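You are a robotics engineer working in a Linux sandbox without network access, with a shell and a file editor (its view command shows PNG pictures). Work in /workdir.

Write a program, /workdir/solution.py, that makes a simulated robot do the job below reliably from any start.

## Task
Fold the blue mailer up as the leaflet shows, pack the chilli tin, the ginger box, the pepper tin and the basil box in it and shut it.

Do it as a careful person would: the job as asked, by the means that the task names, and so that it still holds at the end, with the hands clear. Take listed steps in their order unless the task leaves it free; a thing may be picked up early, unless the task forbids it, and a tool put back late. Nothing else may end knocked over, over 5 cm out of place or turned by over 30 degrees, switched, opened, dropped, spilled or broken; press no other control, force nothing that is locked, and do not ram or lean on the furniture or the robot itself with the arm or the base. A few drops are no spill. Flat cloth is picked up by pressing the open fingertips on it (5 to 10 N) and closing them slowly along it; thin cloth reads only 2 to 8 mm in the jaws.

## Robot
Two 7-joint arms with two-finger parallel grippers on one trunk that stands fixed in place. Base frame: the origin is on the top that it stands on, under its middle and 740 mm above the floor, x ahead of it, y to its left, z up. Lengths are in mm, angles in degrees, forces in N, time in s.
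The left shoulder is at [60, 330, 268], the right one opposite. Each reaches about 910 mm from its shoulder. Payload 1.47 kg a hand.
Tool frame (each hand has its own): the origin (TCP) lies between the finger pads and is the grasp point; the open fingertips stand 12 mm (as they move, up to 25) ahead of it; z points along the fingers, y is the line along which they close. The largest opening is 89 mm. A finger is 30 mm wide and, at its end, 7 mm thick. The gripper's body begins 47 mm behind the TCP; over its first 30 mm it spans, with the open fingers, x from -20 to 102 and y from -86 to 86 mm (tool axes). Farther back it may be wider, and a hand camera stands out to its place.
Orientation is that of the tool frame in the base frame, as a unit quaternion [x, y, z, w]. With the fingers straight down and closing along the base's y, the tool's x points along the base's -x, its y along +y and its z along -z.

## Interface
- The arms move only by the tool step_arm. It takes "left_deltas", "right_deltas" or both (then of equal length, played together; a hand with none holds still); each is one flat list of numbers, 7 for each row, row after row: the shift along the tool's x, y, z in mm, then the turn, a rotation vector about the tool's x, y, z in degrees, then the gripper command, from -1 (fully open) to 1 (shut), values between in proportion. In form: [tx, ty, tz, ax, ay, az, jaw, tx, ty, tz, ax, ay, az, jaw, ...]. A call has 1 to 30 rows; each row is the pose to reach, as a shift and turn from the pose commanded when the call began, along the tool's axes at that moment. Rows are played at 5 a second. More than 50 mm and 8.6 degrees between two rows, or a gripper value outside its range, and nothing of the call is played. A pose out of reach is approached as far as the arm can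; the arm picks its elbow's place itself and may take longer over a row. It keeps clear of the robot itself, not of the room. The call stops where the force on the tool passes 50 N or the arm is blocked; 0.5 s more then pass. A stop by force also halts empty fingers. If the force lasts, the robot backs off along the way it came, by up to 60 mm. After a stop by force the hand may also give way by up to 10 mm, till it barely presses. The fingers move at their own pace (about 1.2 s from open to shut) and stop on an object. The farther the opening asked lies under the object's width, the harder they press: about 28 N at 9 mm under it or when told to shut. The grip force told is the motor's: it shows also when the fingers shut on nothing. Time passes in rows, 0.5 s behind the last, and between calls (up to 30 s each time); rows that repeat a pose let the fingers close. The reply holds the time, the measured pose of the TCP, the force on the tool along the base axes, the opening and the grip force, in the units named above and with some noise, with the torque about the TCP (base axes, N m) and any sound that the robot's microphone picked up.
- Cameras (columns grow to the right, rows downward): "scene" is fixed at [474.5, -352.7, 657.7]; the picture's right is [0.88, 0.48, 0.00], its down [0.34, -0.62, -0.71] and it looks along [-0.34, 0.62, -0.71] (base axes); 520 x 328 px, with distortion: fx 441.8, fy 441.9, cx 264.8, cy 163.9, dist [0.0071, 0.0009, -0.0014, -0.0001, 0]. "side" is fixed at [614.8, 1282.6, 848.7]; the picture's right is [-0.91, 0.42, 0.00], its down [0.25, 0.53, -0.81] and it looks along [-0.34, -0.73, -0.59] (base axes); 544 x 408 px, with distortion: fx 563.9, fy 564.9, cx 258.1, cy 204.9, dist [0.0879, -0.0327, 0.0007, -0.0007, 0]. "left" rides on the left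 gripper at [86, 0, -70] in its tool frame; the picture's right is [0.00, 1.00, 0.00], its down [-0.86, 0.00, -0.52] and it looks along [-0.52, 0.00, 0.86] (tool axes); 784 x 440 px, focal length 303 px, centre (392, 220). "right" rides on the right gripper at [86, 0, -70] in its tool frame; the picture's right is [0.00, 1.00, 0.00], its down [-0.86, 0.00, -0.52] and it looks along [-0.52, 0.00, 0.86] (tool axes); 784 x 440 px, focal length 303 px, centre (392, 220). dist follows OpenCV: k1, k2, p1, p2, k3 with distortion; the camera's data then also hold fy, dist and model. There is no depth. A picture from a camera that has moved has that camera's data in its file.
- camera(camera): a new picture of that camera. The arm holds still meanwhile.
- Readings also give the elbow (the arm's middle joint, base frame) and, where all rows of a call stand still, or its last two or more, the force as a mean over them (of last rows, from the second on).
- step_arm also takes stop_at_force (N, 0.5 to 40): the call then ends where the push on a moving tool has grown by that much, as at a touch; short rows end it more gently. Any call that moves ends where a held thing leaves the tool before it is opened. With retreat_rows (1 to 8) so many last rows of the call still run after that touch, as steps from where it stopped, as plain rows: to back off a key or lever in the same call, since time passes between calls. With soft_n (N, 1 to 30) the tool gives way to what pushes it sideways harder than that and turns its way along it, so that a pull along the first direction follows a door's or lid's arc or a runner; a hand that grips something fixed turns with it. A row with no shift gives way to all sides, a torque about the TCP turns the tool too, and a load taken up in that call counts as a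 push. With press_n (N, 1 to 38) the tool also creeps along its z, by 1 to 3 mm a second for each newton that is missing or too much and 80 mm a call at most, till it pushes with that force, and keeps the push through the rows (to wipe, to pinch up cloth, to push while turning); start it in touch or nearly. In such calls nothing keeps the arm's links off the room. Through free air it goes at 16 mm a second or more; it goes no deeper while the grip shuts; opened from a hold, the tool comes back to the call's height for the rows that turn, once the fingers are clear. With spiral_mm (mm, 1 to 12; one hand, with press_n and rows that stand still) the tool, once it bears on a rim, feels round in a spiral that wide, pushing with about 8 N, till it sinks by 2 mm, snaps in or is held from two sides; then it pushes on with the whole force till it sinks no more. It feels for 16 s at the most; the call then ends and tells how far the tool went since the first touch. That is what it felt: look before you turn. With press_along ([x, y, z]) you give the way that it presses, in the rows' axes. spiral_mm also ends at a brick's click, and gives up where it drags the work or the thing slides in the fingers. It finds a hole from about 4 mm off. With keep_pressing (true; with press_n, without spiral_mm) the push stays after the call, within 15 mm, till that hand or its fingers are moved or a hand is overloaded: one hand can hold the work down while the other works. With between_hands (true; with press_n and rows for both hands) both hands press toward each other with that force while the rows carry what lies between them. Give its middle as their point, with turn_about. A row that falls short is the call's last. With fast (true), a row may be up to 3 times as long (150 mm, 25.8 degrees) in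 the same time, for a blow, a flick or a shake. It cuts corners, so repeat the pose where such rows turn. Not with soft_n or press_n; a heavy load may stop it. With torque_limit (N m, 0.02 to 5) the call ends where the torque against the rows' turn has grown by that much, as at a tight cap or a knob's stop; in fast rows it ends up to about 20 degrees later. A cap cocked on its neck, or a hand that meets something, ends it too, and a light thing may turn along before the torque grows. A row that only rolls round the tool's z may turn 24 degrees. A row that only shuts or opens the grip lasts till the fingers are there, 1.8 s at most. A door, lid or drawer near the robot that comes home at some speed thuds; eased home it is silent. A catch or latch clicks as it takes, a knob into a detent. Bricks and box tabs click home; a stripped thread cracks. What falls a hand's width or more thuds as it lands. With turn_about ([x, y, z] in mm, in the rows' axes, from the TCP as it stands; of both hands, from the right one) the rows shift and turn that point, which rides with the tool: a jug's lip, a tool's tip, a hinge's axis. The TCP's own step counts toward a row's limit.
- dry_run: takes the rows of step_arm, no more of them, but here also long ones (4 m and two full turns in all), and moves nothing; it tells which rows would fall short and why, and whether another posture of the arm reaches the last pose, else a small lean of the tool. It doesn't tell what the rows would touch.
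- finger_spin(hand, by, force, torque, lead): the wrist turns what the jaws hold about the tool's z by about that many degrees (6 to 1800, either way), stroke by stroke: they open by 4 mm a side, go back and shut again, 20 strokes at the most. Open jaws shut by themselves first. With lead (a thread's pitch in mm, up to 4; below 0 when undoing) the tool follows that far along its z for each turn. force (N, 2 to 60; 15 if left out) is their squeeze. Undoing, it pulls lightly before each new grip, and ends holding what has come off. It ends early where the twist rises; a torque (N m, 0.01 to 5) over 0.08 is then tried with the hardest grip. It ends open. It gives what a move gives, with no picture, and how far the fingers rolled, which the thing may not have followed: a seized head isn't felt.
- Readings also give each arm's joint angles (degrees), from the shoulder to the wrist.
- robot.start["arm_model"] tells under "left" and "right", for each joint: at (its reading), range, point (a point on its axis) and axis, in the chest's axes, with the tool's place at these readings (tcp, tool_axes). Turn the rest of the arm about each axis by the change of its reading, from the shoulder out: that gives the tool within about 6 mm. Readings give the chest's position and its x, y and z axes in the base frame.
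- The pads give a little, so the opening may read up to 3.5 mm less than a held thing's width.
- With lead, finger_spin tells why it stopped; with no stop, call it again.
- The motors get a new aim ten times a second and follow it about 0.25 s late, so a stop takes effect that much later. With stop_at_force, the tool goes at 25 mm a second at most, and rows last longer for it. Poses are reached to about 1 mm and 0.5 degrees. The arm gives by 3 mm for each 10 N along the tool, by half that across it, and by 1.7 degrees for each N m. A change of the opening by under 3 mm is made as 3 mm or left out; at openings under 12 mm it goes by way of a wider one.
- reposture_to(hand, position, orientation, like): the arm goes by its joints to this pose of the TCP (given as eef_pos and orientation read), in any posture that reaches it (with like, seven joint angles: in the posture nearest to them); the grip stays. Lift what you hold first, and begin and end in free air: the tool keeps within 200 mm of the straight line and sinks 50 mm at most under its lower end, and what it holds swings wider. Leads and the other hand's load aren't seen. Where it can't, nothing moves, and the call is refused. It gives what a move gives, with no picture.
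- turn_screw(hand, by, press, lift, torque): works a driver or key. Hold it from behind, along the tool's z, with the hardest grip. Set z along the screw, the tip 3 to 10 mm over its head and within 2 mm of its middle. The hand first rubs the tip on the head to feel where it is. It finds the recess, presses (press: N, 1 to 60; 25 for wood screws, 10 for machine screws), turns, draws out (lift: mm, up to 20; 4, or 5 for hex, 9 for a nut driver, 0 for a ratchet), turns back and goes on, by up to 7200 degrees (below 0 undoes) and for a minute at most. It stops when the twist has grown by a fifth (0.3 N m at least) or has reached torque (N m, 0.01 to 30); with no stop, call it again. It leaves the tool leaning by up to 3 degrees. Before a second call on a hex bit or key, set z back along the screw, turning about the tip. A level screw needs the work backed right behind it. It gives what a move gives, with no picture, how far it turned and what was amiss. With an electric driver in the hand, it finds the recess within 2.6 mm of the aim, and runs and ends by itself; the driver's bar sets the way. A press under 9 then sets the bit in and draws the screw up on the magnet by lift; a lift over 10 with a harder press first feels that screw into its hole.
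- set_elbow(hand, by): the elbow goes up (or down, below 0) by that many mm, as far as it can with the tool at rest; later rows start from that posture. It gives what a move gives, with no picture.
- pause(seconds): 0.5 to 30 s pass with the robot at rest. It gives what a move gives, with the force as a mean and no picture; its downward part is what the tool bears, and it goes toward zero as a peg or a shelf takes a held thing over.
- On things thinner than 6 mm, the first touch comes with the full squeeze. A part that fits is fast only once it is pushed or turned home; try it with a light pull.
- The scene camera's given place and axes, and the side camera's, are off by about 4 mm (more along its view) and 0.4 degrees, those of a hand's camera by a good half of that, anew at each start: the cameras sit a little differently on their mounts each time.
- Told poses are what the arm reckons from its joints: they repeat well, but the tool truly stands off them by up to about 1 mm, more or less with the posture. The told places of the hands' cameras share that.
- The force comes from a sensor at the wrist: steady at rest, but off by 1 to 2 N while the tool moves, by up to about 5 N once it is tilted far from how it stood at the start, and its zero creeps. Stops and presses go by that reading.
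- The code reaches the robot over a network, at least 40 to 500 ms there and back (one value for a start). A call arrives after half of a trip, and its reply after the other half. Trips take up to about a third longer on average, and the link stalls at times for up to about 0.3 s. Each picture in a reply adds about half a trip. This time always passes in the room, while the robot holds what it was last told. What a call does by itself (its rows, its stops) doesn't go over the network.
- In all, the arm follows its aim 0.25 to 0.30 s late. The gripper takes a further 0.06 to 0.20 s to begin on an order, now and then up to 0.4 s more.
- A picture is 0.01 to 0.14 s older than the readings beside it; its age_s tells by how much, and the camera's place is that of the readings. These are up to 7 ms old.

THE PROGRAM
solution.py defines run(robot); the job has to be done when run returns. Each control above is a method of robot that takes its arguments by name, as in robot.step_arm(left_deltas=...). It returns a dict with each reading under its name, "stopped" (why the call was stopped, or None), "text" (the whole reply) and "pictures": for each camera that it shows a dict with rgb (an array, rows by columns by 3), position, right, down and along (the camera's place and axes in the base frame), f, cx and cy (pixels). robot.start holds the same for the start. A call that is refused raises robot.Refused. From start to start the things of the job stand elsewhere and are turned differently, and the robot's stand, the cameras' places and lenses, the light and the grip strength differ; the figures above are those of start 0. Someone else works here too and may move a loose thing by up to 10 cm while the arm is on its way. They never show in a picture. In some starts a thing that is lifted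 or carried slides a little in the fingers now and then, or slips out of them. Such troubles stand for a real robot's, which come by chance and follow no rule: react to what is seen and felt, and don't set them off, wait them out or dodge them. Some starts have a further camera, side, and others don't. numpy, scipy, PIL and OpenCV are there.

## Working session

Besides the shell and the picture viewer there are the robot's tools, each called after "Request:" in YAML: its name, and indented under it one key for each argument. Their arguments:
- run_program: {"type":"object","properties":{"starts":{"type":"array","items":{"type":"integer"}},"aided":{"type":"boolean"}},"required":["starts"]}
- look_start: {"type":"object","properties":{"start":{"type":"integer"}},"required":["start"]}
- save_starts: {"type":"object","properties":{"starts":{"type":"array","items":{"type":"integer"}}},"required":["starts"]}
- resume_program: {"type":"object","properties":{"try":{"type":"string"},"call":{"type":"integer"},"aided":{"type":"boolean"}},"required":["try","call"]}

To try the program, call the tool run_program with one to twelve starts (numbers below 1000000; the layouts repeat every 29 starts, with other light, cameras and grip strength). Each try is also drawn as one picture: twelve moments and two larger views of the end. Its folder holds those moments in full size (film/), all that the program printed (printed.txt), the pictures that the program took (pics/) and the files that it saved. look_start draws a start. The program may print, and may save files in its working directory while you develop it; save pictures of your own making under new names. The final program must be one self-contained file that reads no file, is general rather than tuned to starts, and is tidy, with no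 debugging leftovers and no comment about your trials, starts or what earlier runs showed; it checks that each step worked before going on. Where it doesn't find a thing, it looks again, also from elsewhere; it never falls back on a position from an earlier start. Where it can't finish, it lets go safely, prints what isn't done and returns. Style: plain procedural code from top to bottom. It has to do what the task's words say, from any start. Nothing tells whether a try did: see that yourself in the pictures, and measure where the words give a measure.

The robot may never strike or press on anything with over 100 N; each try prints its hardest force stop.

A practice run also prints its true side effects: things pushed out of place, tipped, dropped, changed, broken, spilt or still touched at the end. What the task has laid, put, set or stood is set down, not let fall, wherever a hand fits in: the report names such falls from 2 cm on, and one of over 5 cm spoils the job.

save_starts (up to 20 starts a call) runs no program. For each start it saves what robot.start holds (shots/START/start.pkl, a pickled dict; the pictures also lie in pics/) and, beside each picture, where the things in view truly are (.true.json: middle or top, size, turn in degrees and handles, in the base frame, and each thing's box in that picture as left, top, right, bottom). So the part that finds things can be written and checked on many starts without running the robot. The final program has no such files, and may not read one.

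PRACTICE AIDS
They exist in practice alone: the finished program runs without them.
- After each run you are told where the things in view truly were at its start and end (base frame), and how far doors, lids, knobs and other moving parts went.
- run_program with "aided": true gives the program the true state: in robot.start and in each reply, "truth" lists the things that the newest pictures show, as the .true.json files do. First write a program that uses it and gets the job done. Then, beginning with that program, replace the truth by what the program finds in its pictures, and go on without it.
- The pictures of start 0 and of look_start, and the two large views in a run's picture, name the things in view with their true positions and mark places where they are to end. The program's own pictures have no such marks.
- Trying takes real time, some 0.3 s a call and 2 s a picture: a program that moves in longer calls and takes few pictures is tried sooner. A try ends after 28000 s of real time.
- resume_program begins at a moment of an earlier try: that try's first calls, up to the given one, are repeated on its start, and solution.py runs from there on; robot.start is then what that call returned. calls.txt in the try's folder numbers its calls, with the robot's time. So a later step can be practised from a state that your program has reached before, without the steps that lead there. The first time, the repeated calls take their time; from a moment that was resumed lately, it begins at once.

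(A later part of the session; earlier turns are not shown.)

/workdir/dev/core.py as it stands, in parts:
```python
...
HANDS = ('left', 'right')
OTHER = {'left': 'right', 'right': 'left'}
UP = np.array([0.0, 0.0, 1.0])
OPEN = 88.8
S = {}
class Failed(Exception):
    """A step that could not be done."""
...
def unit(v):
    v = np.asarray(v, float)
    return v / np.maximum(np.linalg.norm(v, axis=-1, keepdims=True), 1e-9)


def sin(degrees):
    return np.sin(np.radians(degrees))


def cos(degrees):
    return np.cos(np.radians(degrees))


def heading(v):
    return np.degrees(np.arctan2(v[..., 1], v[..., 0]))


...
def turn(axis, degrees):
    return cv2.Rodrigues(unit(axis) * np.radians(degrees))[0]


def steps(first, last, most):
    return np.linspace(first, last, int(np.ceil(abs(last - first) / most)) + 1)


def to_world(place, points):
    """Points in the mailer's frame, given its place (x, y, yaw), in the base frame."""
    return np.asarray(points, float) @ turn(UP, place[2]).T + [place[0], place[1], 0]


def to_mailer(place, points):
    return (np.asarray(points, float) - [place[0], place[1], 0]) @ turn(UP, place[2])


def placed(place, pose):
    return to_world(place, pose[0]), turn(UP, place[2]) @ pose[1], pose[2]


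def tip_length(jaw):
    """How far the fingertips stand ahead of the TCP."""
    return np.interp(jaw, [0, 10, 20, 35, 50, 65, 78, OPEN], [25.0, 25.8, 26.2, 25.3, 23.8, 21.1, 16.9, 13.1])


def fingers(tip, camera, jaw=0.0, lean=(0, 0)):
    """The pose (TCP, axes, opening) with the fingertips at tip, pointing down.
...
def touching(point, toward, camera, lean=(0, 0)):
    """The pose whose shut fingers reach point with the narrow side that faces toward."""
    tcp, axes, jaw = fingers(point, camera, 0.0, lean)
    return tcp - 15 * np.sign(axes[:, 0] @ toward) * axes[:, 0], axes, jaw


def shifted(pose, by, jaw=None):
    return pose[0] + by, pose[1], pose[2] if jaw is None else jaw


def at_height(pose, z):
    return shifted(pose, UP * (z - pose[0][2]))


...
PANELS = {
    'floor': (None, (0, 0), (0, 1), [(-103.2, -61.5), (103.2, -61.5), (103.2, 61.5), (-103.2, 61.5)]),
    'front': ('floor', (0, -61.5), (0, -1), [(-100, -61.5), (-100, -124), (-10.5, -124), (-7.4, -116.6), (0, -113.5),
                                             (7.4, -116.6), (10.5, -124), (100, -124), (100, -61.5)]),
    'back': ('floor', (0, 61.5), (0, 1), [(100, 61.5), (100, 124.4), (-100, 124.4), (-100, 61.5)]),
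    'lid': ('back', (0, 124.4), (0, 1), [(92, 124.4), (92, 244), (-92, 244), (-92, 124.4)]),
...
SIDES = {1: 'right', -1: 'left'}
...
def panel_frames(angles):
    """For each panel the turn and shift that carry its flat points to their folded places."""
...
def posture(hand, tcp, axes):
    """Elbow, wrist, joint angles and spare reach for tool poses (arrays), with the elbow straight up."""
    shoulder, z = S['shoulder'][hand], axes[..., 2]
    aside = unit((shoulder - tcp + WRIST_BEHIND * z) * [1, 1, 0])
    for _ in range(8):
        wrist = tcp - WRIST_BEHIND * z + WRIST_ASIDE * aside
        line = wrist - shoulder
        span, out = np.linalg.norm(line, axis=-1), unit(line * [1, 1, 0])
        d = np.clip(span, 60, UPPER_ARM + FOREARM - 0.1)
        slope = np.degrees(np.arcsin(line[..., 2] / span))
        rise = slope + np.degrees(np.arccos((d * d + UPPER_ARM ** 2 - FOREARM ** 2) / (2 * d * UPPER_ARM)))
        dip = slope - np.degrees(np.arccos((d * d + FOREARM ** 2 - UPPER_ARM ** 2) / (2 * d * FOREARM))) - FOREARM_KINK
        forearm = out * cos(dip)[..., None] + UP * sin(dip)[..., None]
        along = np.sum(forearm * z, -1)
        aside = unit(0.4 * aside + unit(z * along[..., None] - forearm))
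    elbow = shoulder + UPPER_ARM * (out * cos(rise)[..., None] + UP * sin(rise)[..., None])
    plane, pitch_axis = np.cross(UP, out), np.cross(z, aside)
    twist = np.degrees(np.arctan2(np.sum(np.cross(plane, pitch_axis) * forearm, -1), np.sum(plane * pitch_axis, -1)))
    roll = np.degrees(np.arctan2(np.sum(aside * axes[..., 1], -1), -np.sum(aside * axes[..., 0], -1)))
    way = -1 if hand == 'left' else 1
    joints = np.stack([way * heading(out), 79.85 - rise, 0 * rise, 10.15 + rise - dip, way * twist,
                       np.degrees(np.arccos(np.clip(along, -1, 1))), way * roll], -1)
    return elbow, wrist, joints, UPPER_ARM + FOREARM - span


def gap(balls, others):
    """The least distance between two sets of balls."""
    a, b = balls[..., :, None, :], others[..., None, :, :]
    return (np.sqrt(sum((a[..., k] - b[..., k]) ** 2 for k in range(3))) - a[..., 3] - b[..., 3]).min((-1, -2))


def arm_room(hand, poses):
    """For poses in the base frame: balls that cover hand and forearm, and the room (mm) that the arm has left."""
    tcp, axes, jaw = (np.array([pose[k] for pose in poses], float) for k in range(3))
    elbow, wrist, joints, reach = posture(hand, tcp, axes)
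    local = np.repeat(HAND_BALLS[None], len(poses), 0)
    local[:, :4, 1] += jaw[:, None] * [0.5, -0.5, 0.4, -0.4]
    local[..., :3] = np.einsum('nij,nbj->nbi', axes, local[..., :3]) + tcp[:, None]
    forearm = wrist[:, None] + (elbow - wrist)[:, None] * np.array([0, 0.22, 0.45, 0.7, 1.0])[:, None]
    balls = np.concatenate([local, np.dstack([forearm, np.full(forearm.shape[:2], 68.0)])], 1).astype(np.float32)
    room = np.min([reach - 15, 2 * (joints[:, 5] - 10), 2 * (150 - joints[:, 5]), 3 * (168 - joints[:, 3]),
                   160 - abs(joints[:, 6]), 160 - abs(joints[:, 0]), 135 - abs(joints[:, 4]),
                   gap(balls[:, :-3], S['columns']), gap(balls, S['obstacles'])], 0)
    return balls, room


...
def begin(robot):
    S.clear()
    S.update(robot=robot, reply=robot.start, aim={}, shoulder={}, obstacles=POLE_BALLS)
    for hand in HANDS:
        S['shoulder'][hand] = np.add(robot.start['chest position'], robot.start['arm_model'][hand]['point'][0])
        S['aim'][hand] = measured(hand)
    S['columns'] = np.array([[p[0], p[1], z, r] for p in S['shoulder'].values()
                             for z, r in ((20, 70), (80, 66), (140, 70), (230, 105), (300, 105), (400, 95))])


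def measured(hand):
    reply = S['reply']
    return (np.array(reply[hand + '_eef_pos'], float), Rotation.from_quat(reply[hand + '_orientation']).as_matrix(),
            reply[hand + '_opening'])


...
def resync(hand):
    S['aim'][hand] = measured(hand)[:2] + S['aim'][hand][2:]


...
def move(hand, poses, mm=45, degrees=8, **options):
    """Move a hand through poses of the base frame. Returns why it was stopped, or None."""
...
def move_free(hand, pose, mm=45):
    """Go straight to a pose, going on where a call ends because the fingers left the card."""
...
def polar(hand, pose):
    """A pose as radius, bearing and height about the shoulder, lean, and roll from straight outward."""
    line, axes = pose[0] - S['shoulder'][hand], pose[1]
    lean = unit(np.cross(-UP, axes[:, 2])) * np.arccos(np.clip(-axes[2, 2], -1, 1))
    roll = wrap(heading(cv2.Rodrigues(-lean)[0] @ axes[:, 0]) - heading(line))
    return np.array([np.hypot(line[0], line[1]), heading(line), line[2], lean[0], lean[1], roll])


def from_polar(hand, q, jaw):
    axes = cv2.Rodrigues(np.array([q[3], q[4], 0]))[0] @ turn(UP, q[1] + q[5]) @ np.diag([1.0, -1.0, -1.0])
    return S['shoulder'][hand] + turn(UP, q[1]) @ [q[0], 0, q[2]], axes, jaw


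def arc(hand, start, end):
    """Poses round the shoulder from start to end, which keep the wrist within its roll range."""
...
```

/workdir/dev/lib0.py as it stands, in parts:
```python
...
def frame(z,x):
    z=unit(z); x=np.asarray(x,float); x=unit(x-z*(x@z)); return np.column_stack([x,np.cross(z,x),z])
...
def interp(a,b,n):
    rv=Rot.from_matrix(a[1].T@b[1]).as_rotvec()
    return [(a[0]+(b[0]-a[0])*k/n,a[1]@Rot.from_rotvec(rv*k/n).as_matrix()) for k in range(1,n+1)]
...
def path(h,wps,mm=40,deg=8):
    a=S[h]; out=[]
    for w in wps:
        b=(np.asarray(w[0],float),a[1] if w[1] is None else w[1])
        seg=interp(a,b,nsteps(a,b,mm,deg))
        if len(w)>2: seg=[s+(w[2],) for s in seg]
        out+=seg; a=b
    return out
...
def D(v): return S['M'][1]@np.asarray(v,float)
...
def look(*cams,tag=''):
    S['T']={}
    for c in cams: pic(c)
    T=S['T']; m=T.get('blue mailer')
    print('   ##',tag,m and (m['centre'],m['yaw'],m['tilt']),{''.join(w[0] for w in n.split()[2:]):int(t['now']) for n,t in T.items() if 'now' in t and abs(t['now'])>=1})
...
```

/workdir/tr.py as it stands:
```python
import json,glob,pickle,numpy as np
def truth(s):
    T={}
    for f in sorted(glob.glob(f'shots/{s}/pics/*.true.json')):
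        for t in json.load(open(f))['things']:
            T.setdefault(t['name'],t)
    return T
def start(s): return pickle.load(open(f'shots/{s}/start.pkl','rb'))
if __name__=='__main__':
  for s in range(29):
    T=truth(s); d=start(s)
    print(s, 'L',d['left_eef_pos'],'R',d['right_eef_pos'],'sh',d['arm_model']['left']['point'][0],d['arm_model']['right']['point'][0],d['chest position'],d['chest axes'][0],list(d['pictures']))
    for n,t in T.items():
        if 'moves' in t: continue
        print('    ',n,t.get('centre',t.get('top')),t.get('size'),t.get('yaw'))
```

```bash
cd /workdir && cat > dev/ops.py <<'E'


# ---------------------------------------------------------------- two hands at the mailer
# A fold is a list of strokes that would each make it and a list of poses that would each hold the blank meanwhile.

CLEAR = 300.0


def best_pair(place, strokes, holds, workers=HANDS):
    """The worker, stroke and hold that leave the arms the most room, as (room, worker, stroke, hold)."""
    samples = [stroke[k] for stroke in strokes for k in np.linspace(0, len(stroke) - 1, 6).round().astype(int)]
    best = None
    for worker in workers:
        balls, room = arm_room(worker, [placed(place, pose) for pose in samples])
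        held, held_room = arm_room(OTHER[worker], [placed(place, pose) for pose in holds])
        rooms = np.broadcast_arrays(gap(balls[:, None], held[None]), room[:, None], held_room[None])
        cost = np.exp(-np.clip(rooms, -300, 300) / 12).reshape(3, len(strokes), 6, len(holds)).max(2).sum(0)
        score = -12 * np.log(cost)
        kept = [S['hold'] is not None and S['hold'][0] != worker and same(S['hold'][1], pose) for pose in holds]
        i, j = np.unravel_index(np.argmax(score + 100 * (score > 12) * kept), score.shape)
        rank = score[i, j] + 100 * (score[i, j] > 12) * kept[j]
        if best is None or rank > best[0]:
            best = rank, score[i, j], worker, strokes[i], holds[j]
    return best[1:]


def same(a, b):
    return np.allclose(a[0], b[0]) and np.allclose(a[1], b[1])


def rise(hand):
    """Take a hand straight up, clear of everything."""
    if S['hold'] is not None and S['hold'][0] == hand:
        S['hold'] = None
        resync(hand)
        move_free(hand, shifted(S['aim'][hand], 14 * UP), 7)
    if S['aim'][hand][0][2] < CLEAR - 5:
        move_free(hand, at_height(S['aim'][hand], CLEAR))


def path_room(hand, poses):
    balls = arm_room(hand, poses)[0]
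    other = arm_room(OTHER[hand], [S['aim'][OTHER[hand]]])[0]
    return min(gap(balls, other).min(), gap(balls, S['obstacles']).min(), gap(balls[:, :-3], S['columns']).min())


def travel(hand, pose):
    """Swing a raised hand to a pose, by a way that clears the other arm."""
    resync(hand)
    start = S['aim'][hand]
    a, b = polar(hand, start), polar(hand, pose)
    routes = [arc(hand, start, pose)]
    wanted = min(20, path_room(hand, [start, pose]) - 2)
    for aside in (15, 30, 50, 75):
        if path_room(hand, routes[-1]) >= wanted:
            break
        for way in (-1, 1):
            away = np.array([0, way * aside * (1 if hand == 'left' else -1), 0, 0, 0, 0])
            stops = [start, from_polar(hand, a + away, pose[2]), from_polar(hand, b + away, pose[2]), pose]
            routes.append([p for first, last in zip(stops, stops[1:]) for p in arc(hand, first, last)])
    stopped = move(hand, max(routes, key=lambda route: min(wanted, path_room(hand, route))), 49, 8.5)
    if stopped:
        raise Failed('the %s arm was stopped on its way: %s' % (hand, stopped))


def park(hand):
    """Take a hand up and out to its own side."""
    rise(hand)
    q = polar(hand, S['aim'][hand])
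    side = 1 if hand == 'left' else -1
    if side * q[1] < 5:
        travel(hand, from_polar(hand, [360, side * 10, q[2], 0, 0, np.clip(q[5], -110, 110)], S['aim'][hand][2]))


def reach(hand, pose):
    """Bring a hand down to a pose of the mailer's frame from straight above."""
    rise(hand)
    pose = placed(S['place'], pose)
    travel(hand, at_height(pose, max(CLEAR, pose[0][2])))
    resync(hand)
    stopped = move(hand, [pose])
    if stopped:
        raise Failed('the %s hand was stopped on its way down: %s' % (hand, stopped))


def follow(hand, poses, mm=8, degrees=4, **options):
    return move(hand, [placed(S['place'], pose) for pose in poses], mm, degrees, **options)


def here(hand):
    """The measured pose of a hand in the mailer's frame."""
    tcp, axes, _ = measured(hand)
    return to_mailer(S['place'], tcp), turn(UP, -S['place'][2]) @ axes, S['aim'][hand][2]


def press_down(hand, pose, newtons=25):
    """Pin the card to the table with the fingertips."""
    reach(hand, shifted(pose, 12 * UP))
    follow(hand, [shifted(pose, -6 * UP)], 2, stop_at_force=4)
    move(hand, [S['aim'][hand]] * 5, press_n=newtons, press_along=(-S['aim'][hand][1][2]).tolist(), keep_pressing=True)
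    S['hold'] = hand, pose


def prepare(strokes, holds, newtons=25):
    """Choose how to make a fold and put the holding hand down. Returns the worker and its stroke."""
    room, worker, stroke, hold = best_pair(S['place'], strokes, holds)
    print('   plan', round(room), worker, stroke[0][0], round(heading(stroke[0][1][:, 0])), 'hold', hold[0], round(heading(hold[1][:, 0])))  # DEV
    if S['hold'] is None or S['hold'][0] == worker or not same(S['hold'][1], hold):
        for hand in sorted(HANDS, key=lambda h: S['hold'] is not None and S['hold'][0] == h):
            if hand == worker or S['hold'] is not None and S['hold'][0] != hand:
                park(hand)
        press_down(OTHER[worker], hold, newtons)
    return worker, stroke


def floor_holds(us, vs, cameras=(0, 90, 180, 270)):
    return [fingers([u, v, 3], camera) for u in us for v in vs for camera in cameras]


def raising(crease, way, length, camera, first, last, below=18):
    """Poses in which the fingers' narrow side carries the free edge of a panel round its crease."""
    way, poses = np.array([way[0], way[1], 0.0]), []
    for angle in steps(first, last, 6):
        along, out = way * cos(angle) + UP * sin(angle), way * sin(angle) - UP * cos(angle)
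        point = np.array([crease[0], crease[1], 1.5]) + 1.5 * out + length * along - below * (UP if angle < 90 else along)
        poses.append(touching([point[0], point[1], max(point[2], 0)], -way, camera))
    return poses


def lift_edge(hand, stroke, way, length, newtons):
    """Get a flat panel off the table: push on its cut edge and carry it up by friction, in two bites."""
    way, edge = np.array([way[0], way[1], 0.0]), stroke[0]
    reach(hand, shifted(edge, 7 * way + 10 * UP))
    follow(hand, [shifted(edge, 7 * way - 6 * UP)], 1.5, stop_at_force=3)
    level = here(hand)[0][2]
    for first, last, height in ((0, 28, 0.2), (12, 45, 1.0)):
        follow(hand, [at_height(shifted(edge, 7 * way), level + height)], 15)
        follow(hand, [at_height(shifted(edge, (length * (cos(first * 1.6) - 1) - 7) * way), level + height)], 1, stop_at_force=min(4, newtons - 1))
        start = here(hand)[0], edge[1], 0.0
        push = -stroke[0][1].T @ way
        follow(hand, [start] * 3 + [shifted(start, length * (way * (cos(a) - cos(first)) + UP * (sin(a) - sin(first))))
                                    for a in steps(first, last, 1.6)], press_n=newtons, press_along=push.tolist())
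        look('bite')  # DEV
        if first == 0:
            follow(hand, [at_height(shifted(edge, 7 * way), here(hand)[0][2])], 6)
            look('rel')  # DEV


def front_lift():
    strokes = [raising((u, -61.5), (0, -1), 62.5, camera, 0, 108) for u in (-25, 25) for camera in (90, 270)]
    return strokes, floor_holds((-45, 0, 45), (40,))


def front_grips(us=(-70, -40, 0, 40, 70)):
    return [fingers([u, -61.5, 30], camera, 3.0) for u in us for camera in (0, 180)]


def back_crease(grips):
    strokes = [[shifted(grip, [0, 123 * (1 - cos(a)), 123 * sin(a)], 0.0) for a in steps(0, 72, 6)] for grip in grips]
    return strokes, floor_holds((-80, -40, 0, 40, 80), (103,), (0, 90, 180))


def back_fold(last=152):
    strokes = [raising((u, 61.5), (0, 1), 239, camera, 22, last, 30) for u in (-50, 0, 50) for camera in (90, 270)]
    return strokes, floor_holds((214,), (0,), (0,)) + floor_holds((-214,), (0,), (180,))


def inside_holds(sides=SIDES):
    return [fingers([s * u, -3, 3], camera) for s in sides for u in (30, 60) for camera in (90 - 90 * s, 270, 270 + 45 * s)]


def front_fold(last=143):
    strokes = [raising((u, -61.5), (0, -1), 62.5, camera, 30, last) for u in (-75, -45, 45, 75) for camera in (270,)]
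    return strokes, inside_holds()


def ear_fold(s, end, last=146):
    """end is -1 for the front ear and 1 for the back one, where the hand leans out from under the lid."""
    stroke = []
    for angle in steps(-30, last, 8):
        along, out = np.array([s * cos(angle), -end * sin(angle), 0]), np.array([s * sin(angle), end * cos(angle), 0])
        lean = (s * np.interp(angle, [55, 110], [30, 0]), -np.interp(angle, [20, 90, 146], [0, 10, 18])) if end > 0 else (0, 0)
        point = np.array([s * 100, end * 63.5, 22]) + 41 * along + 1.5 * out + [15, 7, 0] * np.tanh(4 * out + along * (angle < 20))
        stroke.append(fingers(point, 90 - 90 * s, 0.0, lean))
    return [stroke], inside_holds([-s])


def side_lift(s):
    return [raising((s * 103.2, 0), (s, 0), 130.8, camera, 0, 80, 24) for camera in (0, 180)], inside_holds([-s])


def side_roll(s):
    """The inner finger folds the strip up and over, the outer one keeps the outer wall upright."""
    tips = [(103.2 + 131 * cos(a) + 15, 131 * sin(a) - 22, None) for a in steps(30, 90, 6)]
    tips += [(100 - 46 * sin(a) + 7 + 10 * cos(a) ** 2, 66.2 + 44 * cos(a), None) for a in steps(9, 90, 9)]
    tips += [(60, 54, 111), (60, 48, 106), (63, 40, 106), (70, 33, 106), (78, 29, 106), (86, 28, 106)]
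    stroke = []
    for inner, z, outer in tips:
        outer = outer or inner + 51
        stroke.append(fingers([s * (inner + outer) / 2, -8, z], 270, outer - inner))
    return [stroke], inside_holds([-s])
E
cat > dev/chk.py <<'E'
import sys; sys.path.insert(0,'.'); sys.path.insert(0,'dev')
import tr,types,time
exec(open('dev/core.py').read()+open('dev/ops.py').read())
np.set_printoptions(precision=1,suppress=True,linewidth=200)
def boxd(P,lo,hi):
    d=np.maximum(np.array(lo)-P,P-np.array(hi)); return np.linalg.norm(np.maximum(d,0),axis=1)+np.minimum(d.max(1),0)
def segd(P,a,b,r,hx):
    a,b=np.array(a,float),np.array(b,float); Q=P[:,1:]; t=np.clip((Q-a)@(b-a)/((b-a)@(b-a)),0,1); d=np.c_[np.linalg.norm(Q-a-t[:,None]*(b-a),axis=1)-r,abs(P[:,0])-hx]
    return np.linalg.norm(np.maximum(d,0),axis=1)+np.minimum(d.max(1),0)
def handd(pose,P):
    P=(P-pose[0])@pose[1]; w=pose[2]/2; t=tip_length(pose[2]); Q=P.copy(); Q[:,1]=abs(Q[:,1])
    ey,ez=np.interp(2*w,[0,50,89],[45,67,81]),np.interp(2*w,[0,50,89],[-41,-51,-67])
    return {'tip':boxd(Q,[-15,w,t-9],[15,w+6.5,t]),'finger':boxd(Q,[-15.5,w,t-46],[15.5,w+13,t-9]),
      'link':np.minimum(np.minimum(segd(Q,(w+9,t-47),(w+20,t-59),6,14),segd(Q,(w+20,t-59),(ey,ez),6,8)),segd(Q,(w+9,t-47),(14,-50),6,14)),
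      'body':boxd(Q,[-22,-47,-150],[27,47,-52])-5,'bbox':boxd(Q,[-57,-17,-121],[-30,17,-80]),'cam':boxd(Q,[76,-21,-98],[111,21,-63]),
      'wrist':np.where(P[:,2]<-130,np.hypot(P[:,0],P[:,1])-48,999)}
def panel_pts(angles,names=None):
    F=panel_frames(angles); out={}
    for n,(_,_,_,o) in PANELS.items():
        o=np.array(o,float); pts=[a+(b-a)*k for a,b in zip(o,np.roll(o,-1,0)) for k in np.linspace(0,1,int(np.linalg.norm(b-a)/3)+2)]
        c=o.astype(np.float32)
        pts+=[(u,v) for u in np.arange(o[:,0].min(),o[:,0].max(),6) for v in np.arange(o[:,1].min(),o[:,1].max(),6) if cv2.pointPolygonTest(c,(float(u),float(v)),False)>0]
        out[n]=np.c_[np.array(pts),np.full(len(pts),1.5)]@F[n][0].T+F[n][1]
    return out
def check(pose,angles,lim=5,tag=''):
    o=[]
    for n,P in panel_pts(angles).items():
        for k,d in handd(pose,P).items():
            if d.min()-1.5<lim: o.append(f'{n}/{k}:{d.min()-1.5:.0f}')
    print(tag,pose[0]+pose[1][:,2]*tip_length(pose[2]),' '.join(o))
E
cat > dev/c1.py <<'E'
exec(open('dev/chk.py').read())
begin(types.SimpleNamespace(start=tr.start(2))); S['hold']=None
for end,n in((-1,'right front ear'),(1,'right back ear')):
    st=ear_fold(1,end)[0][0]
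    for p,a in list(zip(st,steps(-30,146,8)))[::2]: check(p,{'front':85,'back':85,'right front ear':84,n:max(a,0)},tag=round(a))
ops={'crease':back_crease(front_grips()),'back':back_fold(),'front':front_fold()}
for s in SIDES: ops.update({f'fe{s}':ear_fold(s,-1),f'be{s}':ear_fold(s,1),f'sl{s}':side_lift(s),f'sr{s}':side_roll(s)})
for place in((290,0,-90),(260,0,-90),(330,0,-90),(290,0,90),(290,-60,0),(290,60,180),(290,0,-60),(290,-100,-90),(450,0,-90)):
    t=time.time(); print(place,{k:(lambda r:f'{r[0]:.0f}{r[1][0]}')(best_pair(place,*o)) for k,o in ops.items()},round(time.time()-t,2))
E
python dev/c1.py
```

```text
-30 [122.6 -92.3  22. ] 
-14 [139.5 -81.9  22. ] right front ear/finger:1 right front ear/link:3
2 [153.2 -70.6  22. ] right front ear/tip:0 right front ear/finger:-8
18 [154.1 -59.2  22. ] right front ear/tip:1 right front ear/finger:-7
34 [149.5 -48.8  22. ] right front ear/tip:1 right front ear/finger:-6
50 [142.4 -40.   22. ] right front ear/tip:0 right front ear/finger:-5 right front ear/link:5
66 [133.  -33.1  22. ] right front ear/tip:0 right front ear/finger:-3 right front ear/link:5
82 [122.2 -26.6  22. ] right front ear/tip:-0 right front ear/finger:-2 right front ear/link:2
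98 [110.8 -19.2  22. ] right front ear/tip:0 right front ear/finger:-1 right front ear/link:2
114 [ 99.7 -19.   22. ] right front ear/tip:0 right front ear/finger:-2 right front ear/link:3
130 [ 89.7 -24.2  22. ] right front ear/tip:0 right front ear/finger:-2 right front ear/link:3
146 [ 81.5 -32.3  22. ] right front ear/tip:0 right front ear/finger:-3 right front ear/link:3
-30 [122.6  92.3  22. ] right wing/body:-1 right wing/bbox:-2
-14 [139.5  81.9  22. ] right back ear/finger:1 right wing/bbox:-3
2 [153.2  70.6  22. ] right back ear/tip:-0 right back ear/finger:-7
18 [154.1  59.2  22. ] right back ear/tip:1 right back ear/finger:-4
34 [149.5  48.8  22. ] right back ear/tip:1 right back ear/finger:-1
50 [142.4  40.   22. ] right back ear/tip:2 right back ear/finger:1
66 [133.   33.1  22. ] right back ear/tip:1 right back ear/finger:2 right wing/body:-2
82 [122.2  26.6  22. ] right back ear/tip:1 right back ear/finger:1 right wing/link:2 right wing/body:3
98 [110.8  19.2  22. ] right back ear/tip:0 right back ear/finger:0
114 [99.7 19.  22. ] right back ear/tip:0 right back ear/finger:-0
130 [89.7 24.2 22. ] right back ear/tip:1 right back ear/finger:-0
146 [81.5 32.3 22. ] right back ear/tip:1 right back ear/finger:-1
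(290, 0, -90) {'crease': '11l', 'back': '-30l', 'front': '-12l', 'fe1': '-51r', 'be1': '-19r', 'sl1': '-43r', 'sr1': '-57r', 'fe-1': '-51l', 'be-1': '-19l', 'sl-1': '-43l', 'sr-1': '-57l'} 0.07
(260, 0, -90) {'crease': '4l', 'back': '-56l', 'front': '-18l', 'fe1': '-70r', 'be1': '-23r', 'sl1': '-72r', 'sr1': '-85r', 'fe-1': '-70l', 'be-1': '-23l', 'sl-1': '-72l', 'sr-1': '-85l'} 0.06
(330, 0, -90) {'crease': '17l', 'back': '5l', 'front': '2l', 'fe1': '-23r', 'be1': '-16r', 'sl1': '-6r', 'sr1': '-19r', 'fe-1': '-23l', 'be-1': '-16l', 'sl-1': '-6l', 'sr-1': '-19l'} 0.06
(290, 0, 90) {'crease': '10l', 'back': '-43l', 'front': '20l', 'fe1': '15l', 'be1': '-95r', 'sl1': '-43l', 'sr1': '-42l', 'fe-1': '15r', 'be-1': '-95l', 'sl-1': '-43r', 'sr-1': '-42r'} 0.05
(290, -60, 0) {'crease': '21r', 'back': '-23r', 'front': '-5r', 'fe1': '-7r', 'be1': '-10l', 'sl1': '33r', 'sr1': '-0l', 'fe-1': '-37l', 'be-1': '-37r', 'sl-1': '-39r', 'sr-1': '-25l'} 0.05
(290, 60, 180) {'crease': '21l', 'back': '-23l', 'front': '-5l', 'fe1': '-37r', 'be1': '-37l', 'sl1': '-39l', 'sr1': '-25r', 'fe-1': '-7l', 'be-1': '-10r', 'sl-1': '33l', 'sr-1': '-0r'} 0.06
(290, 0, -60) {'crease': '18r', 'back': '28l', 'front': '-2l', 'fe1': '-14r', 'be1': '-13r', 'sl1': '20r', 'sr1': '-17r', 'fe-1': '-39l', 'be-1': '-74l', 'sl-1': '-94r', 'sr-1': '-101r'} 0.06
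(290, -100, -90) {'crease': '3l', 'back': '-0r', 'front': '-13l', 'fe1': '-112l', 'be1': '-53r', 'sl1': '-73r', 'sr1': '-86r', 'fe-1': '-8l', 'be-1': '-20l', 'sl-1': '0l', 'sr-1': '-16l'} 0.06
(450, 0, -90) {'crease': '29l', 'back': '-36l', 'front': '10l', 'fe1': '16r', 'be1': '0r', 'sl1': '25r', 'sr1': '-12r', 'fe-1': '16l', 'be-1': '0l', 'sl-1': '25l', 'sr-1': '-12l'} 0.06
```

```bash
cd /workdir && cat >> dev/chk.py <<'E'
def why(place,op,workers=HANDS):
    room,w,st,hold=best_pair(place,*op,workers); out=[f'{room:.0f} {w[0]} hold {hold[0][:2]} {heading(hold[1][:,0]):.0f} st {st[0][0][:2]} {heading(st[0][1][:,0]):.0f}']
    B={}
    for h,ps in((w,st),(OTHER[w],[hold])):
        ps=[placed(place,p) for p in ps]; b,_=arm_room(h,ps); B[h]=b
        e,wr,j,reach=posture(h,np.array([p[0] for p in ps]),np.array([p[1] for p in ps]))
        d={'reach':reach.min()-15,'j6':2*(j[:,5].min()-10),'j4':3*(168-j[:,3].max()),'j7':160-abs(j[:,6]).max(),'j5':135-abs(j[:,4]).max(),'col':gap(b[:,:-3],S['columns'][h] if isinstance(S['columns'],dict) else S['columns']).min(),'obs':gap(b,S['obstacles']).min()}
        out.append(('W' if h==w else 'H')+str({k:round(float(v)) for k,v in d.items() if v<25}))
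    a,b=B[w][:,:,None],B[OTHER[w]][:,None]; D=np.linalg.norm(a[...,:3]-b[...,:3],axis=-1)-a[...,3]-b[...,3]
    out.append(f'gap {D.min():.0f} {[int(i) for i in np.unravel_index(D.argmin(),D.shape)]}')
    return ' '.join(out)
E
cat > dev/c1.py <<'E'
exec(open('dev/chk.py').read())
begin(types.SimpleNamespace(start=tr.start(2))); S['hold']=None
ops={'crease':back_crease(front_grips()),'back':back_fold(),'front':front_fold()}
for s in (1,): ops.update({f'fe{s}':ear_fold(s,-1),f'be{s}':ear_fold(s,1),f'sl{s}':side_lift(s),f'sr{s}':side_roll(s)})
for place in((310,0,-90),(290,0,90)):
    print(place)
    for k,o in ops.items(): print('  ',k,why(place,o))
E
python dev/c1.py; grep -n "row\|near" runs/013_start27/log.txt | cut -c1-900 | tail -5
```

```text
(310, 0, -90)
   crease 14 l hold [ 80. 103.] 90 st [-70.  -61.5] 180 W{'j7': 16} H{} gap 62 [12, 8, 13]
   back -12 l hold [214.   0.] 0 st [  0.  298.7] 90 W{} H{'j6': 23, 'j4': -1, 'col': -12} gap 109 [15, 4, 13]
   front -4 l hold [60. -3.] -90 st [ -45.  -131.4] -90 W{'j4': 19, 'col': 19, 'obs': 3} H{} gap 8 [19, 3, 4]
   fe1 -37 r hold [-60.  -3.] -90 st [122.6 -92.3] 0 W{'j4': -14, 'j7': 17, 'col': -37} H{} gap 28 [22, 8, 7]
   be1 -19 r hold [-60.  -3.] -90 st [135.1  92.3] 0 W{'j6': -10, 'j4': 4, 'j7': -18, 'col': -3} H{} gap 24 [22, 8, 7]
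   sl1 -24 r hold [-30.  -3.] -90 st [249.   0.] 0 W{'j6': 21, 'j4': -8, 'col': -24} H{} gap 61 [14, 8, 12]
   sr1 -38 r hold [-60.  -3.] -90 st [257.1  -8. ] -90 W{'j4': -11, 'j7': -3, 'col': -41} H{} gap 18 [22, 2, 5]
(290, 0, 90)
   crease 10 l hold [-40. 103.] 0 st [ 70.  -61.5] 0 W{'j7': 18} H{'j6': 24, 'j4': 23} gap 32 [12, 8, 13]
   back -43 l hold [-214.    0.] 180 st [ 50.  298.7] 90 W{'j4': 12, 'j7': 20, 'col': -25, 'obs': -38} H{'j6': 23, 'j4': -11, 'col': -30} gap 159 [15, 5, 13]
   front 20 l hold [-60.  -3.] -135 st [  75.  -131.4] -90 W{} H{} gap 36 [19, 4, 7]
   fe1 15 l hold [-60.  -3.] -135 st [122.6 -92.3] 0 W{} H{} gap 30 [22, 8, 7]
   be1 -95 r hold [-60.  -3.] 180 st [135.1  92.3] 0 W{'col': 2} H{} gap -109 [15, 15, 15]
   sl1 -43 l hold [-30.  -3.] -90 st [249.   0.] 0 W{'j6': 22, 'j4': -19, 'col': -43} H{} gap 61 [14, 8, 12]
   sr1 -42 l hold [-60.  -3.] -135 st [257.1  -8. ] -90 W{'j4': -13, 'col': -45} H{} gap 24 [20, 2, 7]
28:t=67.9 right [400.5 -56.6 299.9] err [  0.5 -16.6  -0.1] 0.4 F [-0.5, -0.6, 0.3] op 0.0 row 26 (right hand): force (hand on the other arm) 
33:{'stopped': None, 'text': 'right hand would fall short: row 18, 19 (row 18: the arm would meet the other arm; short by 6.0 mm and 0.0 degrees; no clear posture reaches the last pose from here; it does with the tool turned by [15.0, 0.0, 0.0] degrees about the base axes)', 'right hand would fall short': 'row 18, 19 (row 18: the arm would meet the other arm; short by 6.0 mm and 0.0 degrees; no clear posture reaches the last pose from here; it does with the tool turned by [15.0, 0.0, 0.0] degrees about the base axes)', 'pictures': {}}
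34:t=84.2 right [399.6 -48.2 300.1] err [-0.4 -8.2  0.1] 0.4 F [-0.4, -0.3, -0.1] op 0.0 row 27 (right hand): force (hand on the other arm) 
39:right hand would fall short: row 30 (row 30: the arm would meet the robot's body; short by 11.0 mm and 0.0 degrees; no clear posture reaches the last pose from here; it does with the tool turned by [30.0, 0.0, 0.0] degrees about the base axes)
40:right hand would fall short: row 23, 24, 25, 26, 27, 28, 29, 30 (row 23: joint 4 at its end (1 is at the shoulder); short by 6.0 mm and 0.0 degrees; no clear posture reaches the last pose from here)
```

```bash
cd /workdir && python - <<'E'
import re
s=open('dev/core.py').read()
s=s.replace("""        along = np.sum(forearm * z, -1)
        aside = unit(0.4 * aside + unit(z * along[..., None] - forearm))
""","""        toward = forearm + 0.5 * out
        aside = unit(0.4 * aside + unit(z * np.sum(toward * z, -1, keepdims=True) - toward))
""")
s=s.replace("""np.degrees(np.arccos(np.clip(along, -1, 1))), way * roll], -1)""","""pitch, way * roll], -1)""")
s=s.replace("""    way = -1 if hand == 'left' else 1
""","""    pitch = np.degrees(np.arctan2(-np.sum(forearm * aside, -1), np.sum(forearm * z, -1)))
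    way = -1 if hand == 'left' else 1
""")
s=s.replace("""2 * (joints[:, 5] - 10), 2 * (150 - joints[:, 5]), 3 * (168 - joints[:, 3]),
                   160 - abs(joints[:, 6]),""","""2 * (joints[:, 5] + 15), 2 * (150 - joints[:, 5]), 3 * (178 - joints[:, 3]),
                   175 - abs(joints[:, 6]),""")
s=s.replace("gap(balls[:, :-3], S['columns'])","gap(balls[:, :-3], S['columns'][hand])")
s=s.replace("""    S['columns'] = np.array([[p[0], p[1], z, r] for p in S['shoulder'].values()
                             for z, r in ((20, 70), (80, 66), (140, 70), (230, 105), (300, 105), (400, 95))])
""","""    S['columns'] = {hand: np.array([[p[0], p[1], z, 68 if own == hand or z < 200 else 105]
                                    for own, p in S['shoulder'].items() for z in (20, 80, 140, 210, 280)]) for hand in HANDS}
""")
open('dev/core.py','w').write(s)
s=open('dev/ops.py').read()
s=s.replace("gap(balls[:, :-3], S['columns'])","gap(balls[:, :-3], S['columns'][hand])")
s=s.replace("""    for angle in steps(-30, last, 8):
        along, out = np.array([s * cos(angle), -end * sin(angle), 0]), np.array([s * sin(angle), end * cos(angle), 0])
        lean = (s * np.interp(angle, [55, 110], [30, 0]),""","""    for angle in steps(0, last, 8):
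        along, out = np.array([s * cos(angle), -end * sin(angle), 0]), np.array([s * sin(angle), end * cos(angle), 0])
        lean = (s * np.interp(angle, [65, 115], [30, 0]),""")
s=s.replace("[15, 7, 0] * np.tanh","[15, 12, 0] * np.tanh").replace("""    return [stroke], inside_holds([-s])


def side_lift""","""    return [[shifted(stroke[0], [0, end * 25, 0])] + stroke], inside_holds([-s])


def side_lift""")
open('dev/ops.py','w').write(s)
s=open('dev/chk.py').read()
s=s.replace("j[:,5].min()-10","j[:,5].min()+15").replace("168-j","178-j").replace("160-abs(j[:,6])","175-abs(j[:,6])")
open('dev/chk.py','w').write(s)
E
python dev/c1.py
```

```text
(310, 0, -90)
   crease 30 l hold [ 80. 103.] 90 st [-70.  -61.5] 180 W{} H{} gap 62 [12, 8, 13]
   back 29 l hold [214.   0.] 0 st [  0.  298.7] 90 W{} H{} gap 109 [15, 4, 13]
   front 18 l hold [60. -3.] -90 st [ -75.  -131.4] -90 W{'obs': 24} H{} gap 35 [19, 3, 4]
   fe1 -11 r hold [-60.  -3.] -90 st [ 152.4 -102. ] 0 W{'j4': 5, 'col': -11} H{} gap 27 [20, 8, 7]
   be1 11 r hold [-60.  -3.] -90 st [164.9 102. ] 0 W{'j7': 18} H{} gap 24 [20, 8, 7]
   sl1 17 r hold [-30.  -3.] -90 st [249.   0.] 0 W{'j4': 22, 'col': 19} H{} gap 61 [14, 8, 12]
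   sr1 6 r hold [-60.  -3.] -90 st [257.1  -8. ] -90 W{'j4': 19, 'j7': 12, 'col': 13} H{} gap 18 [22, 2, 5]
(290, 0, 90)
   crease 24 l hold [-80. 103.] 0 st [ 70.  -61.5] 0 W{} H{} gap 62 [12, 8, 13]
   back -39 l hold [-214.    0.] 180 st [ 50.  298.7] 90 W{'obs': -38} H{'j4': 19, 'col': 14} gap 159 [15, 5, 13]
   front 35 l hold [-60.  -3.] -135 st [  75.  -131.4] -90 W{} H{} gap 36 [19, 4, 7]
   fe1 25 l hold [-60.  -3.] -135 st [ 152.4 -102. ] 0 W{} H{} gap 29 [20, 8, 7]
   be1 -99 r hold [-60.  -3.] 180 st [164.9 102. ] 0 W{'col': -21} H{} gap -105 [13, 15, 15]
   sl1 1 l hold [-60.  -3.] -90 st [249.   0.] 0 W{'j4': 11, 'col': 1} H{} gap 91 [14, 8, 12]
   sr1 6 l hold [-60.  -3.] -135 st [257.1  -8. ] -90 W{'j4': 17, 'col': 9} H{} gap 24 [20, 2, 7]
```

```bash
cd /workdir && python - <<'E'
s=open('dev/ops.py').read()
a=s.index("def ear_fold"); b=s.index("def side_lift")
s=s[:a]+'''def ear_fold(s, end, last=146):
    """end is -1 for the front ear and 1 for the back one, where the hand leans out from under the lid."""
    strokes = []
    for camera in [90 - 90 * s] + ([270 + 45 * s, 270] if end < 0 else []):
        stroke, axes = [], turn(UP, camera)
        for angle in steps(0, last, 8):
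            along, out = np.array([s * cos(angle), -end * sin(angle), 0]), np.array([s * sin(angle), end * cos(angle), 0])
            lean = (s * np.interp(angle, [65, 115], [30, 0]), -np.interp(angle, [20, 90, 146], [0, 10, 18])) if end > 0 else (0, 0)
            corner = axes @ ([15, 12, 0] * np.tanh((4 * out + along * (angle < 20)) @ axes))
            stroke.append(fingers([s * 100, end * 63.5, 22] + 41 * along + 1.5 * out + corner, camera, 0.0, lean))
        strokes.append([shifted(stroke[0], [0, end * 25, 0])] + stroke)
    return strokes, inside_holds([-s])


'''+s[b:]
open('dev/ops.py','w').write(s)
E
cat > dev/dbg.py <<'E'


# ---------------------------------------------------------------- dev only
import contextlib, traceback, pickle, time
np.set_printoptions(precision=1, suppress=True, linewidth=220)
TN = {'front wall': 'front', 'back wall': 'back', 'lid': 'lid', 'tuck flap': 'flap'}
for _d in ('left', 'right'):
    TN.update({_d + ' front ear': _d + ' front ear', _d + ' back ear': _d + ' back ear', _d + ' lid wing': _d + ' wing',
               _d + ' outer wall': _d + ' outer', _d + ' wall top': _d + ' top', _d + ' inner wall': _d + ' inner'})
DBG = {'T': {}, 'v': 1, 'n': 0}
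def short(n): return ''.join(w[0] for w in n.split()) if ' ' in n else n
class Spy:
    def __init__(self, robot): self.r = robot; self.start = robot.start; self.Refused = robot.Refused
    def __getattr__(self, name):
        def call(**kw):
            DBG['n'] += 1
            r = getattr(self.r, name)(**kw)
            t = r.get('truth') or []
            if isinstance(t, dict): t = t.get('things', [])
            if name == 'camera':
                for a in t: DBG['T'][a['name']] = a
            snd = {k: v for k, v in r.items() if 'sound' in k or 'heard' in k}
            if name not in ('camera', 'dry_run') and (DBG['v'] > 1 or snd or (r['stopped'] and 'as was asked' not in r['stopped'] and 'held thing' not in r['stopped'])):
                for h in HANDS:
                    if h + '_deltas' in kw or kw.get('hand') == h:
                        R = Rotation.from_quat(r[h + '_orientation']).as_matrix(); pl = S.get('place', (0, 0, 0)); Y = turn(UP, pl[2])
                        print(f"  #{DBG['n']} t={r['time_s']:.0f} {h[0]} tip", to_mailer(pl, r[h + '_eef_pos'] + R[:, 2] * tip_length(r[h + '_opening'])), 'F', np.array(r[h + '_contact_force']) @ Y,
                              'oF', np.array(r[OTHER[h] + '_contact_force']) @ Y, 'op', r[h + '_opening'], (r['stopped'] or '')[:150].replace('the force on the tool changed by as much as was asked', 'force'), snd or '')
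            return r
        return call
def look(tag='', cams=('scene',)):
    DBG['T'] = {}
    for c in cams: S['robot'].camera(camera=c)
    T = DBG['T']; m = T.get('blue mailer')
    A = {TN[n[12:]]: t['now'] for n, t in T.items() if 'now' in t}
    S.setdefault('angles', {}).update(A)
    print(f"## {DBG['n']} t={S['reply']['time_s']:.0f}", tag, m and (m['centre'], m['yaw'], m['tilt']), ' '.join(f'{short(n)}={A[n]:.0f}' for n in PANELS if abs(A.get(n, 0)) >= 2))
    return m
def see(tag='', cams=('scene',)):
    m = look(tag, cams)
    if m: S['place'] = np.array([m['centre'][0], m['centre'][1], m['yaw']])
def run(robot):
    with open('log.txt', 'w') as f, contextlib.redirect_stdout(f):
        try:
            spy = Spy(robot)
            if 'arm_model' not in robot.start:
                spy.start = dict(spy.pause(seconds=0.5), arm_model={'left': {'point': [[60, 330, 0]]}, 'right': {'point': [[60, -330, 0]]}})
            begin(spy); S['hold'] = None
            main()
        except Exception: traceback.print_exc(file=f)
        print('end', DBG['n'], S['reply']['time_s'], S['reply']['left_joint angles'], S['reply']['right_joint angles'])
E
cat > dev/m1.py <<'E'
def main():
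    see('start')
    goal=np.array([320,0,270.])
    h,st=prepare(*front_lift(),32)
    DBG['v']=2
    lift_edge(h,st,(0,-1),62.5,16)
    DBG['v']=1
    follow(h,st[8:]); look('pushed')
    follow(h,[shifted(st[6],[0,-10,30])],25)
    see('front'); park(h); rise(OTHER[h]); park(OTHER[h])
    p0=S['place']; c=np.array([0,70,0.])
    places=[]
    for t in np.linspace(0,1,30):
        yaw=p0[2]+(goal[2]-p0[2])*t; m=to_world(p0,c)+(to_world(goal,c)-to_world(p0,c))*t**0.5
        places.append(np.r_[(m-turn(UP,yaw)@c)[:2],yaw])
    room,h,g=max(((min(arm_room(h,[placed(p,g) for p in places])[1].min(),best_pair(goal,*back_crease([g]),[h])[0]),h,g) for h in HANDS for g in front_grips()),key=lambda a:a[0])
    print('carry',room,h,g[0])
    reach(h,shifted(g,-4*UP,OPEN)); follow(h,[shifted(g,0,0.0)]*8); look('gripped')
    move(h,[placed(p,shifted(g,1*UP,0.0)) for p in places],25,6); see('carried')
    room,_,st,hold=best_pair(S['place'],*back_crease([here(h)]),[h])
    press_down(OTHER[h],hold,20)
    DBG['v']=2
    follow(h,st); look('lifted')
    DBG['v']=1
    park(OTHER[h]); look('released')
    follow(h,st[::-1],15); look('down')
    follow(h,[shifted(st[0],0,OPEN)]*6); rise(h); see('let go')
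    h,st=prepare(*back_fold())
    reach(h,shifted(st[0],[0,25,0]))
    DBG['v']=2
    follow(h,st,15); look('back pushed')
    DBG['v']=1
    follow(h,st[::-1][:16],30); rise(h); see('back')
    h,st=prepare(*front_fold()); reach(h,st[0]); follow(h,st); look('pushed'); follow(h,st[::-1],20); see('front')
    for s in (1,):
      for end in (1,-1):
        h,st=prepare(*ear_fold(s,end)); reach(h,st[0]); follow(h,st); look('pushed'); follow(h,st[::-1][:16],20); rise(h); see('ear')
      h,st=prepare(*side_lift(s))
      DBG['v']=2
      lift_edge(h,st,(s,0),130.8,5)
      follow(h,st[7:],12); look('pushed'); follow(h,[shifted(st[4],[s*10,0,20])],25); see('side')
      DBG['v']=1
      h,st=prepare(*side_roll(s)); reach(h,st[0])
      DBG['v']=2
      for a,b in ((0,11),(11,16),(16,21),(21,23),(23,25),(25,27)):
        follow(h,st[a:b],6); look('roll')
      follow(h,[fingers([s*100,-8,28],270,0.0)]*8); look('squeezed')
      follow(h,[fingers([s*100,-8,28],270,40.0)]*4); rise(h); see('done',('scene',h))
E
cat > b.sh <<'E'
#!/bin/bash
cd /workdir; cat dev/core.py dev/ops.py dev/dbg.py dev/$1.py > solution.py
E
cat > l.sh <<'E'
#!/bin/bash
cd /workdir; for d in $(ls -d runs/* | tail -${1:-1}); do echo "== $d"; cat $d/log.txt; done
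E
chmod +x b.sh l.sh; ./b.sh m1
```

```text
(no output)
```

Request:
run_program:
  starts: [2]
  aided: true

```text
start 2: the program ran to its end; ended at 49 s after 25 calls; force stops 1, the hardest at 50 N; side effects: parcel is still touched; picture: runs/014_start2/film.png
truly, at the start (base frame, mm): blue mailer middle [296.0, 37.0, 2.0], turned 117.0 degrees; chilli tin middle [126.0, 580.0, 15.0], turned -92.0 degrees; blue mailer inside top [292.0, 35.0, 3.0], turned 117.0 degrees; ginger box middle [206.0, 577.0, 15.0], turned -92.0 degrees; pepper tin middle [286.0, 575.0, 15.0], turned -92.0 degrees; basil box middle [366.0, 572.0, 15.0], turned -92.0 degrees; blue checked towel middle [-26.0, 793.0, 16.0], its own corners [[108.0, 782.0, 1.0], [63.0, 856.0, 5.0], [-166.0, 781.0, 3.0], [-64.0, 656.0, 1.0]], 30% lying open; blue mailer left front ear middle [435.0, -35.0, 2.0], turned to -0.0 degrees (shut 90.0, open 0.0); blue mailer front wall middle [378.0, 79.0, 2.0], turned to 0.0 degrees (shut 90.0, open 0.0); blue mailer left outer wall middle [357.0, -84.0, 2.0], turned to 0.0 degrees (shut 90.0, open 0.0); green napkin middle [253.0, 786.0, 18.0], its own corners [[283.0, 770.0, 1.0], [293.0, 891.0, 10.0], [157.0, 781.0, 51.0], [183.0, 709.0, 1.0]], 30% lying open; blue mailer left wall top middle [373.0, -115.0, 2.0], turned to 0.0 degrees (shut 90.0, open 0.0); blue mailer left inner wall middle [388.0, -145.0, 2.0], turned to 0.0 degrees (shut 90.0, open 0.0); blue mailer right front ear middle [320.0, 192.0, 2.0], turned to -0.0 degrees (shut 90.0, open 0.0); white parts tray middle [246.0, 576.0, 6.0], turned -92.0 degrees; blue mailer left back ear middle [272.0, -118.0, 2.0], turned to 0.0 degrees (shut 90.0, open 0.0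)
truly, at the end (base frame, mm): blue mailer middle [293.0, 36.0, 2.0], turned 118.0 degrees; chilli tin middle [126.0, 580.0, 15.0], turned -92.0 degrees; blue mailer inside top [290.0, 35.0, 3.0], turned 118.0 degrees; ginger box middle [206.0, 577.0, 15.0], turned -92.0 degrees; pepper tin middle [286.0, 575.0, 15.0], turned -92.0 degrees; basil box middle [366.0, 572.0, 15.0], turned -92.0 degrees; blue mailer back wall middle [211.0, -7.0, 2.0], turned to -0.0 degrees (shut 90.0, open 0.0); blue mailer left outer wall middle [356.0, -83.0, 2.0], turned to 0.0 degrees (shut 90.0, open 0.0); blue mailer left back ear middle [271.0, -119.0, 2.0], turned to 0.0 degrees (shut 90.0, open 0.0); blue mailer left wall top middle [372.0, -114.0, 2.0], turned to 0.0 degrees (shut 90.0, open 0.0); blue mailer front wall middle [375.0, 80.0, 5.0], turned to 5.9 degrees (shut 90.0, open 0.0); blue mailer left front ear middle [434.0, -33.0, 5.0], turned to 0.0 degrees (shut 90.0, open 0.0); blue mailer lid middle [130.0, -50.0, 2.0], turned to 0.1 degrees (shut 90.0, open 0.0); blue mailer left lid wing middle [183.0, -152.0, 2.0], turned to 0.0 degrees (shut 90.0, open 0.0); blue mailer left inner wall middle [388.0, -144.0, 2.0], turned to -0.0 degrees (shut 90.0, open 0.0); blue mailer right back ear middle [153.0, 106.0, 2.0], turned to 0.0 degrees (shut 90.0, open 0.0)
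truly, parts that move: blue mailer left front ear turns from 90 (shut) to 0 (open) degrees: -0 at the start, -0 to -0 on the way, 0 at the end; blue mailer front wall turns from 90 (shut) to 0 (open) degrees: 0 at the start, 0 to 30.8 on the way, 5.9 at the end; blue mailer left outer wall turns from 90 (shut) to 0 (open) degrees: 0 at the start, 0 to 0 on the way, 0 at the end; blue mailer left wall top turns from 90 (shut) to 0 (open) degrees: 0 at the start, 0 to 0 on the way, 0 at the end; blue mailer left inner wall turns from 90 (shut) to 0 (open) degrees: 0 at the start, 0 to 0 on the way, -0 at the end; blue mailer right front ear turns from 90 (shut) to 0 (open) degrees: -0 at the start, -0 to -0 on the way, 0 at the end; blue mailer left back ear turns from 90 (shut) to 0 (open) degrees: 0 at the start, 0 to 0 on the way, 0 at the end; blue mailer back wall turns from 90 (shut) to 0 (open) degrees: -0 at the start, -0.1 to -0 on the way, -0 at the end
```

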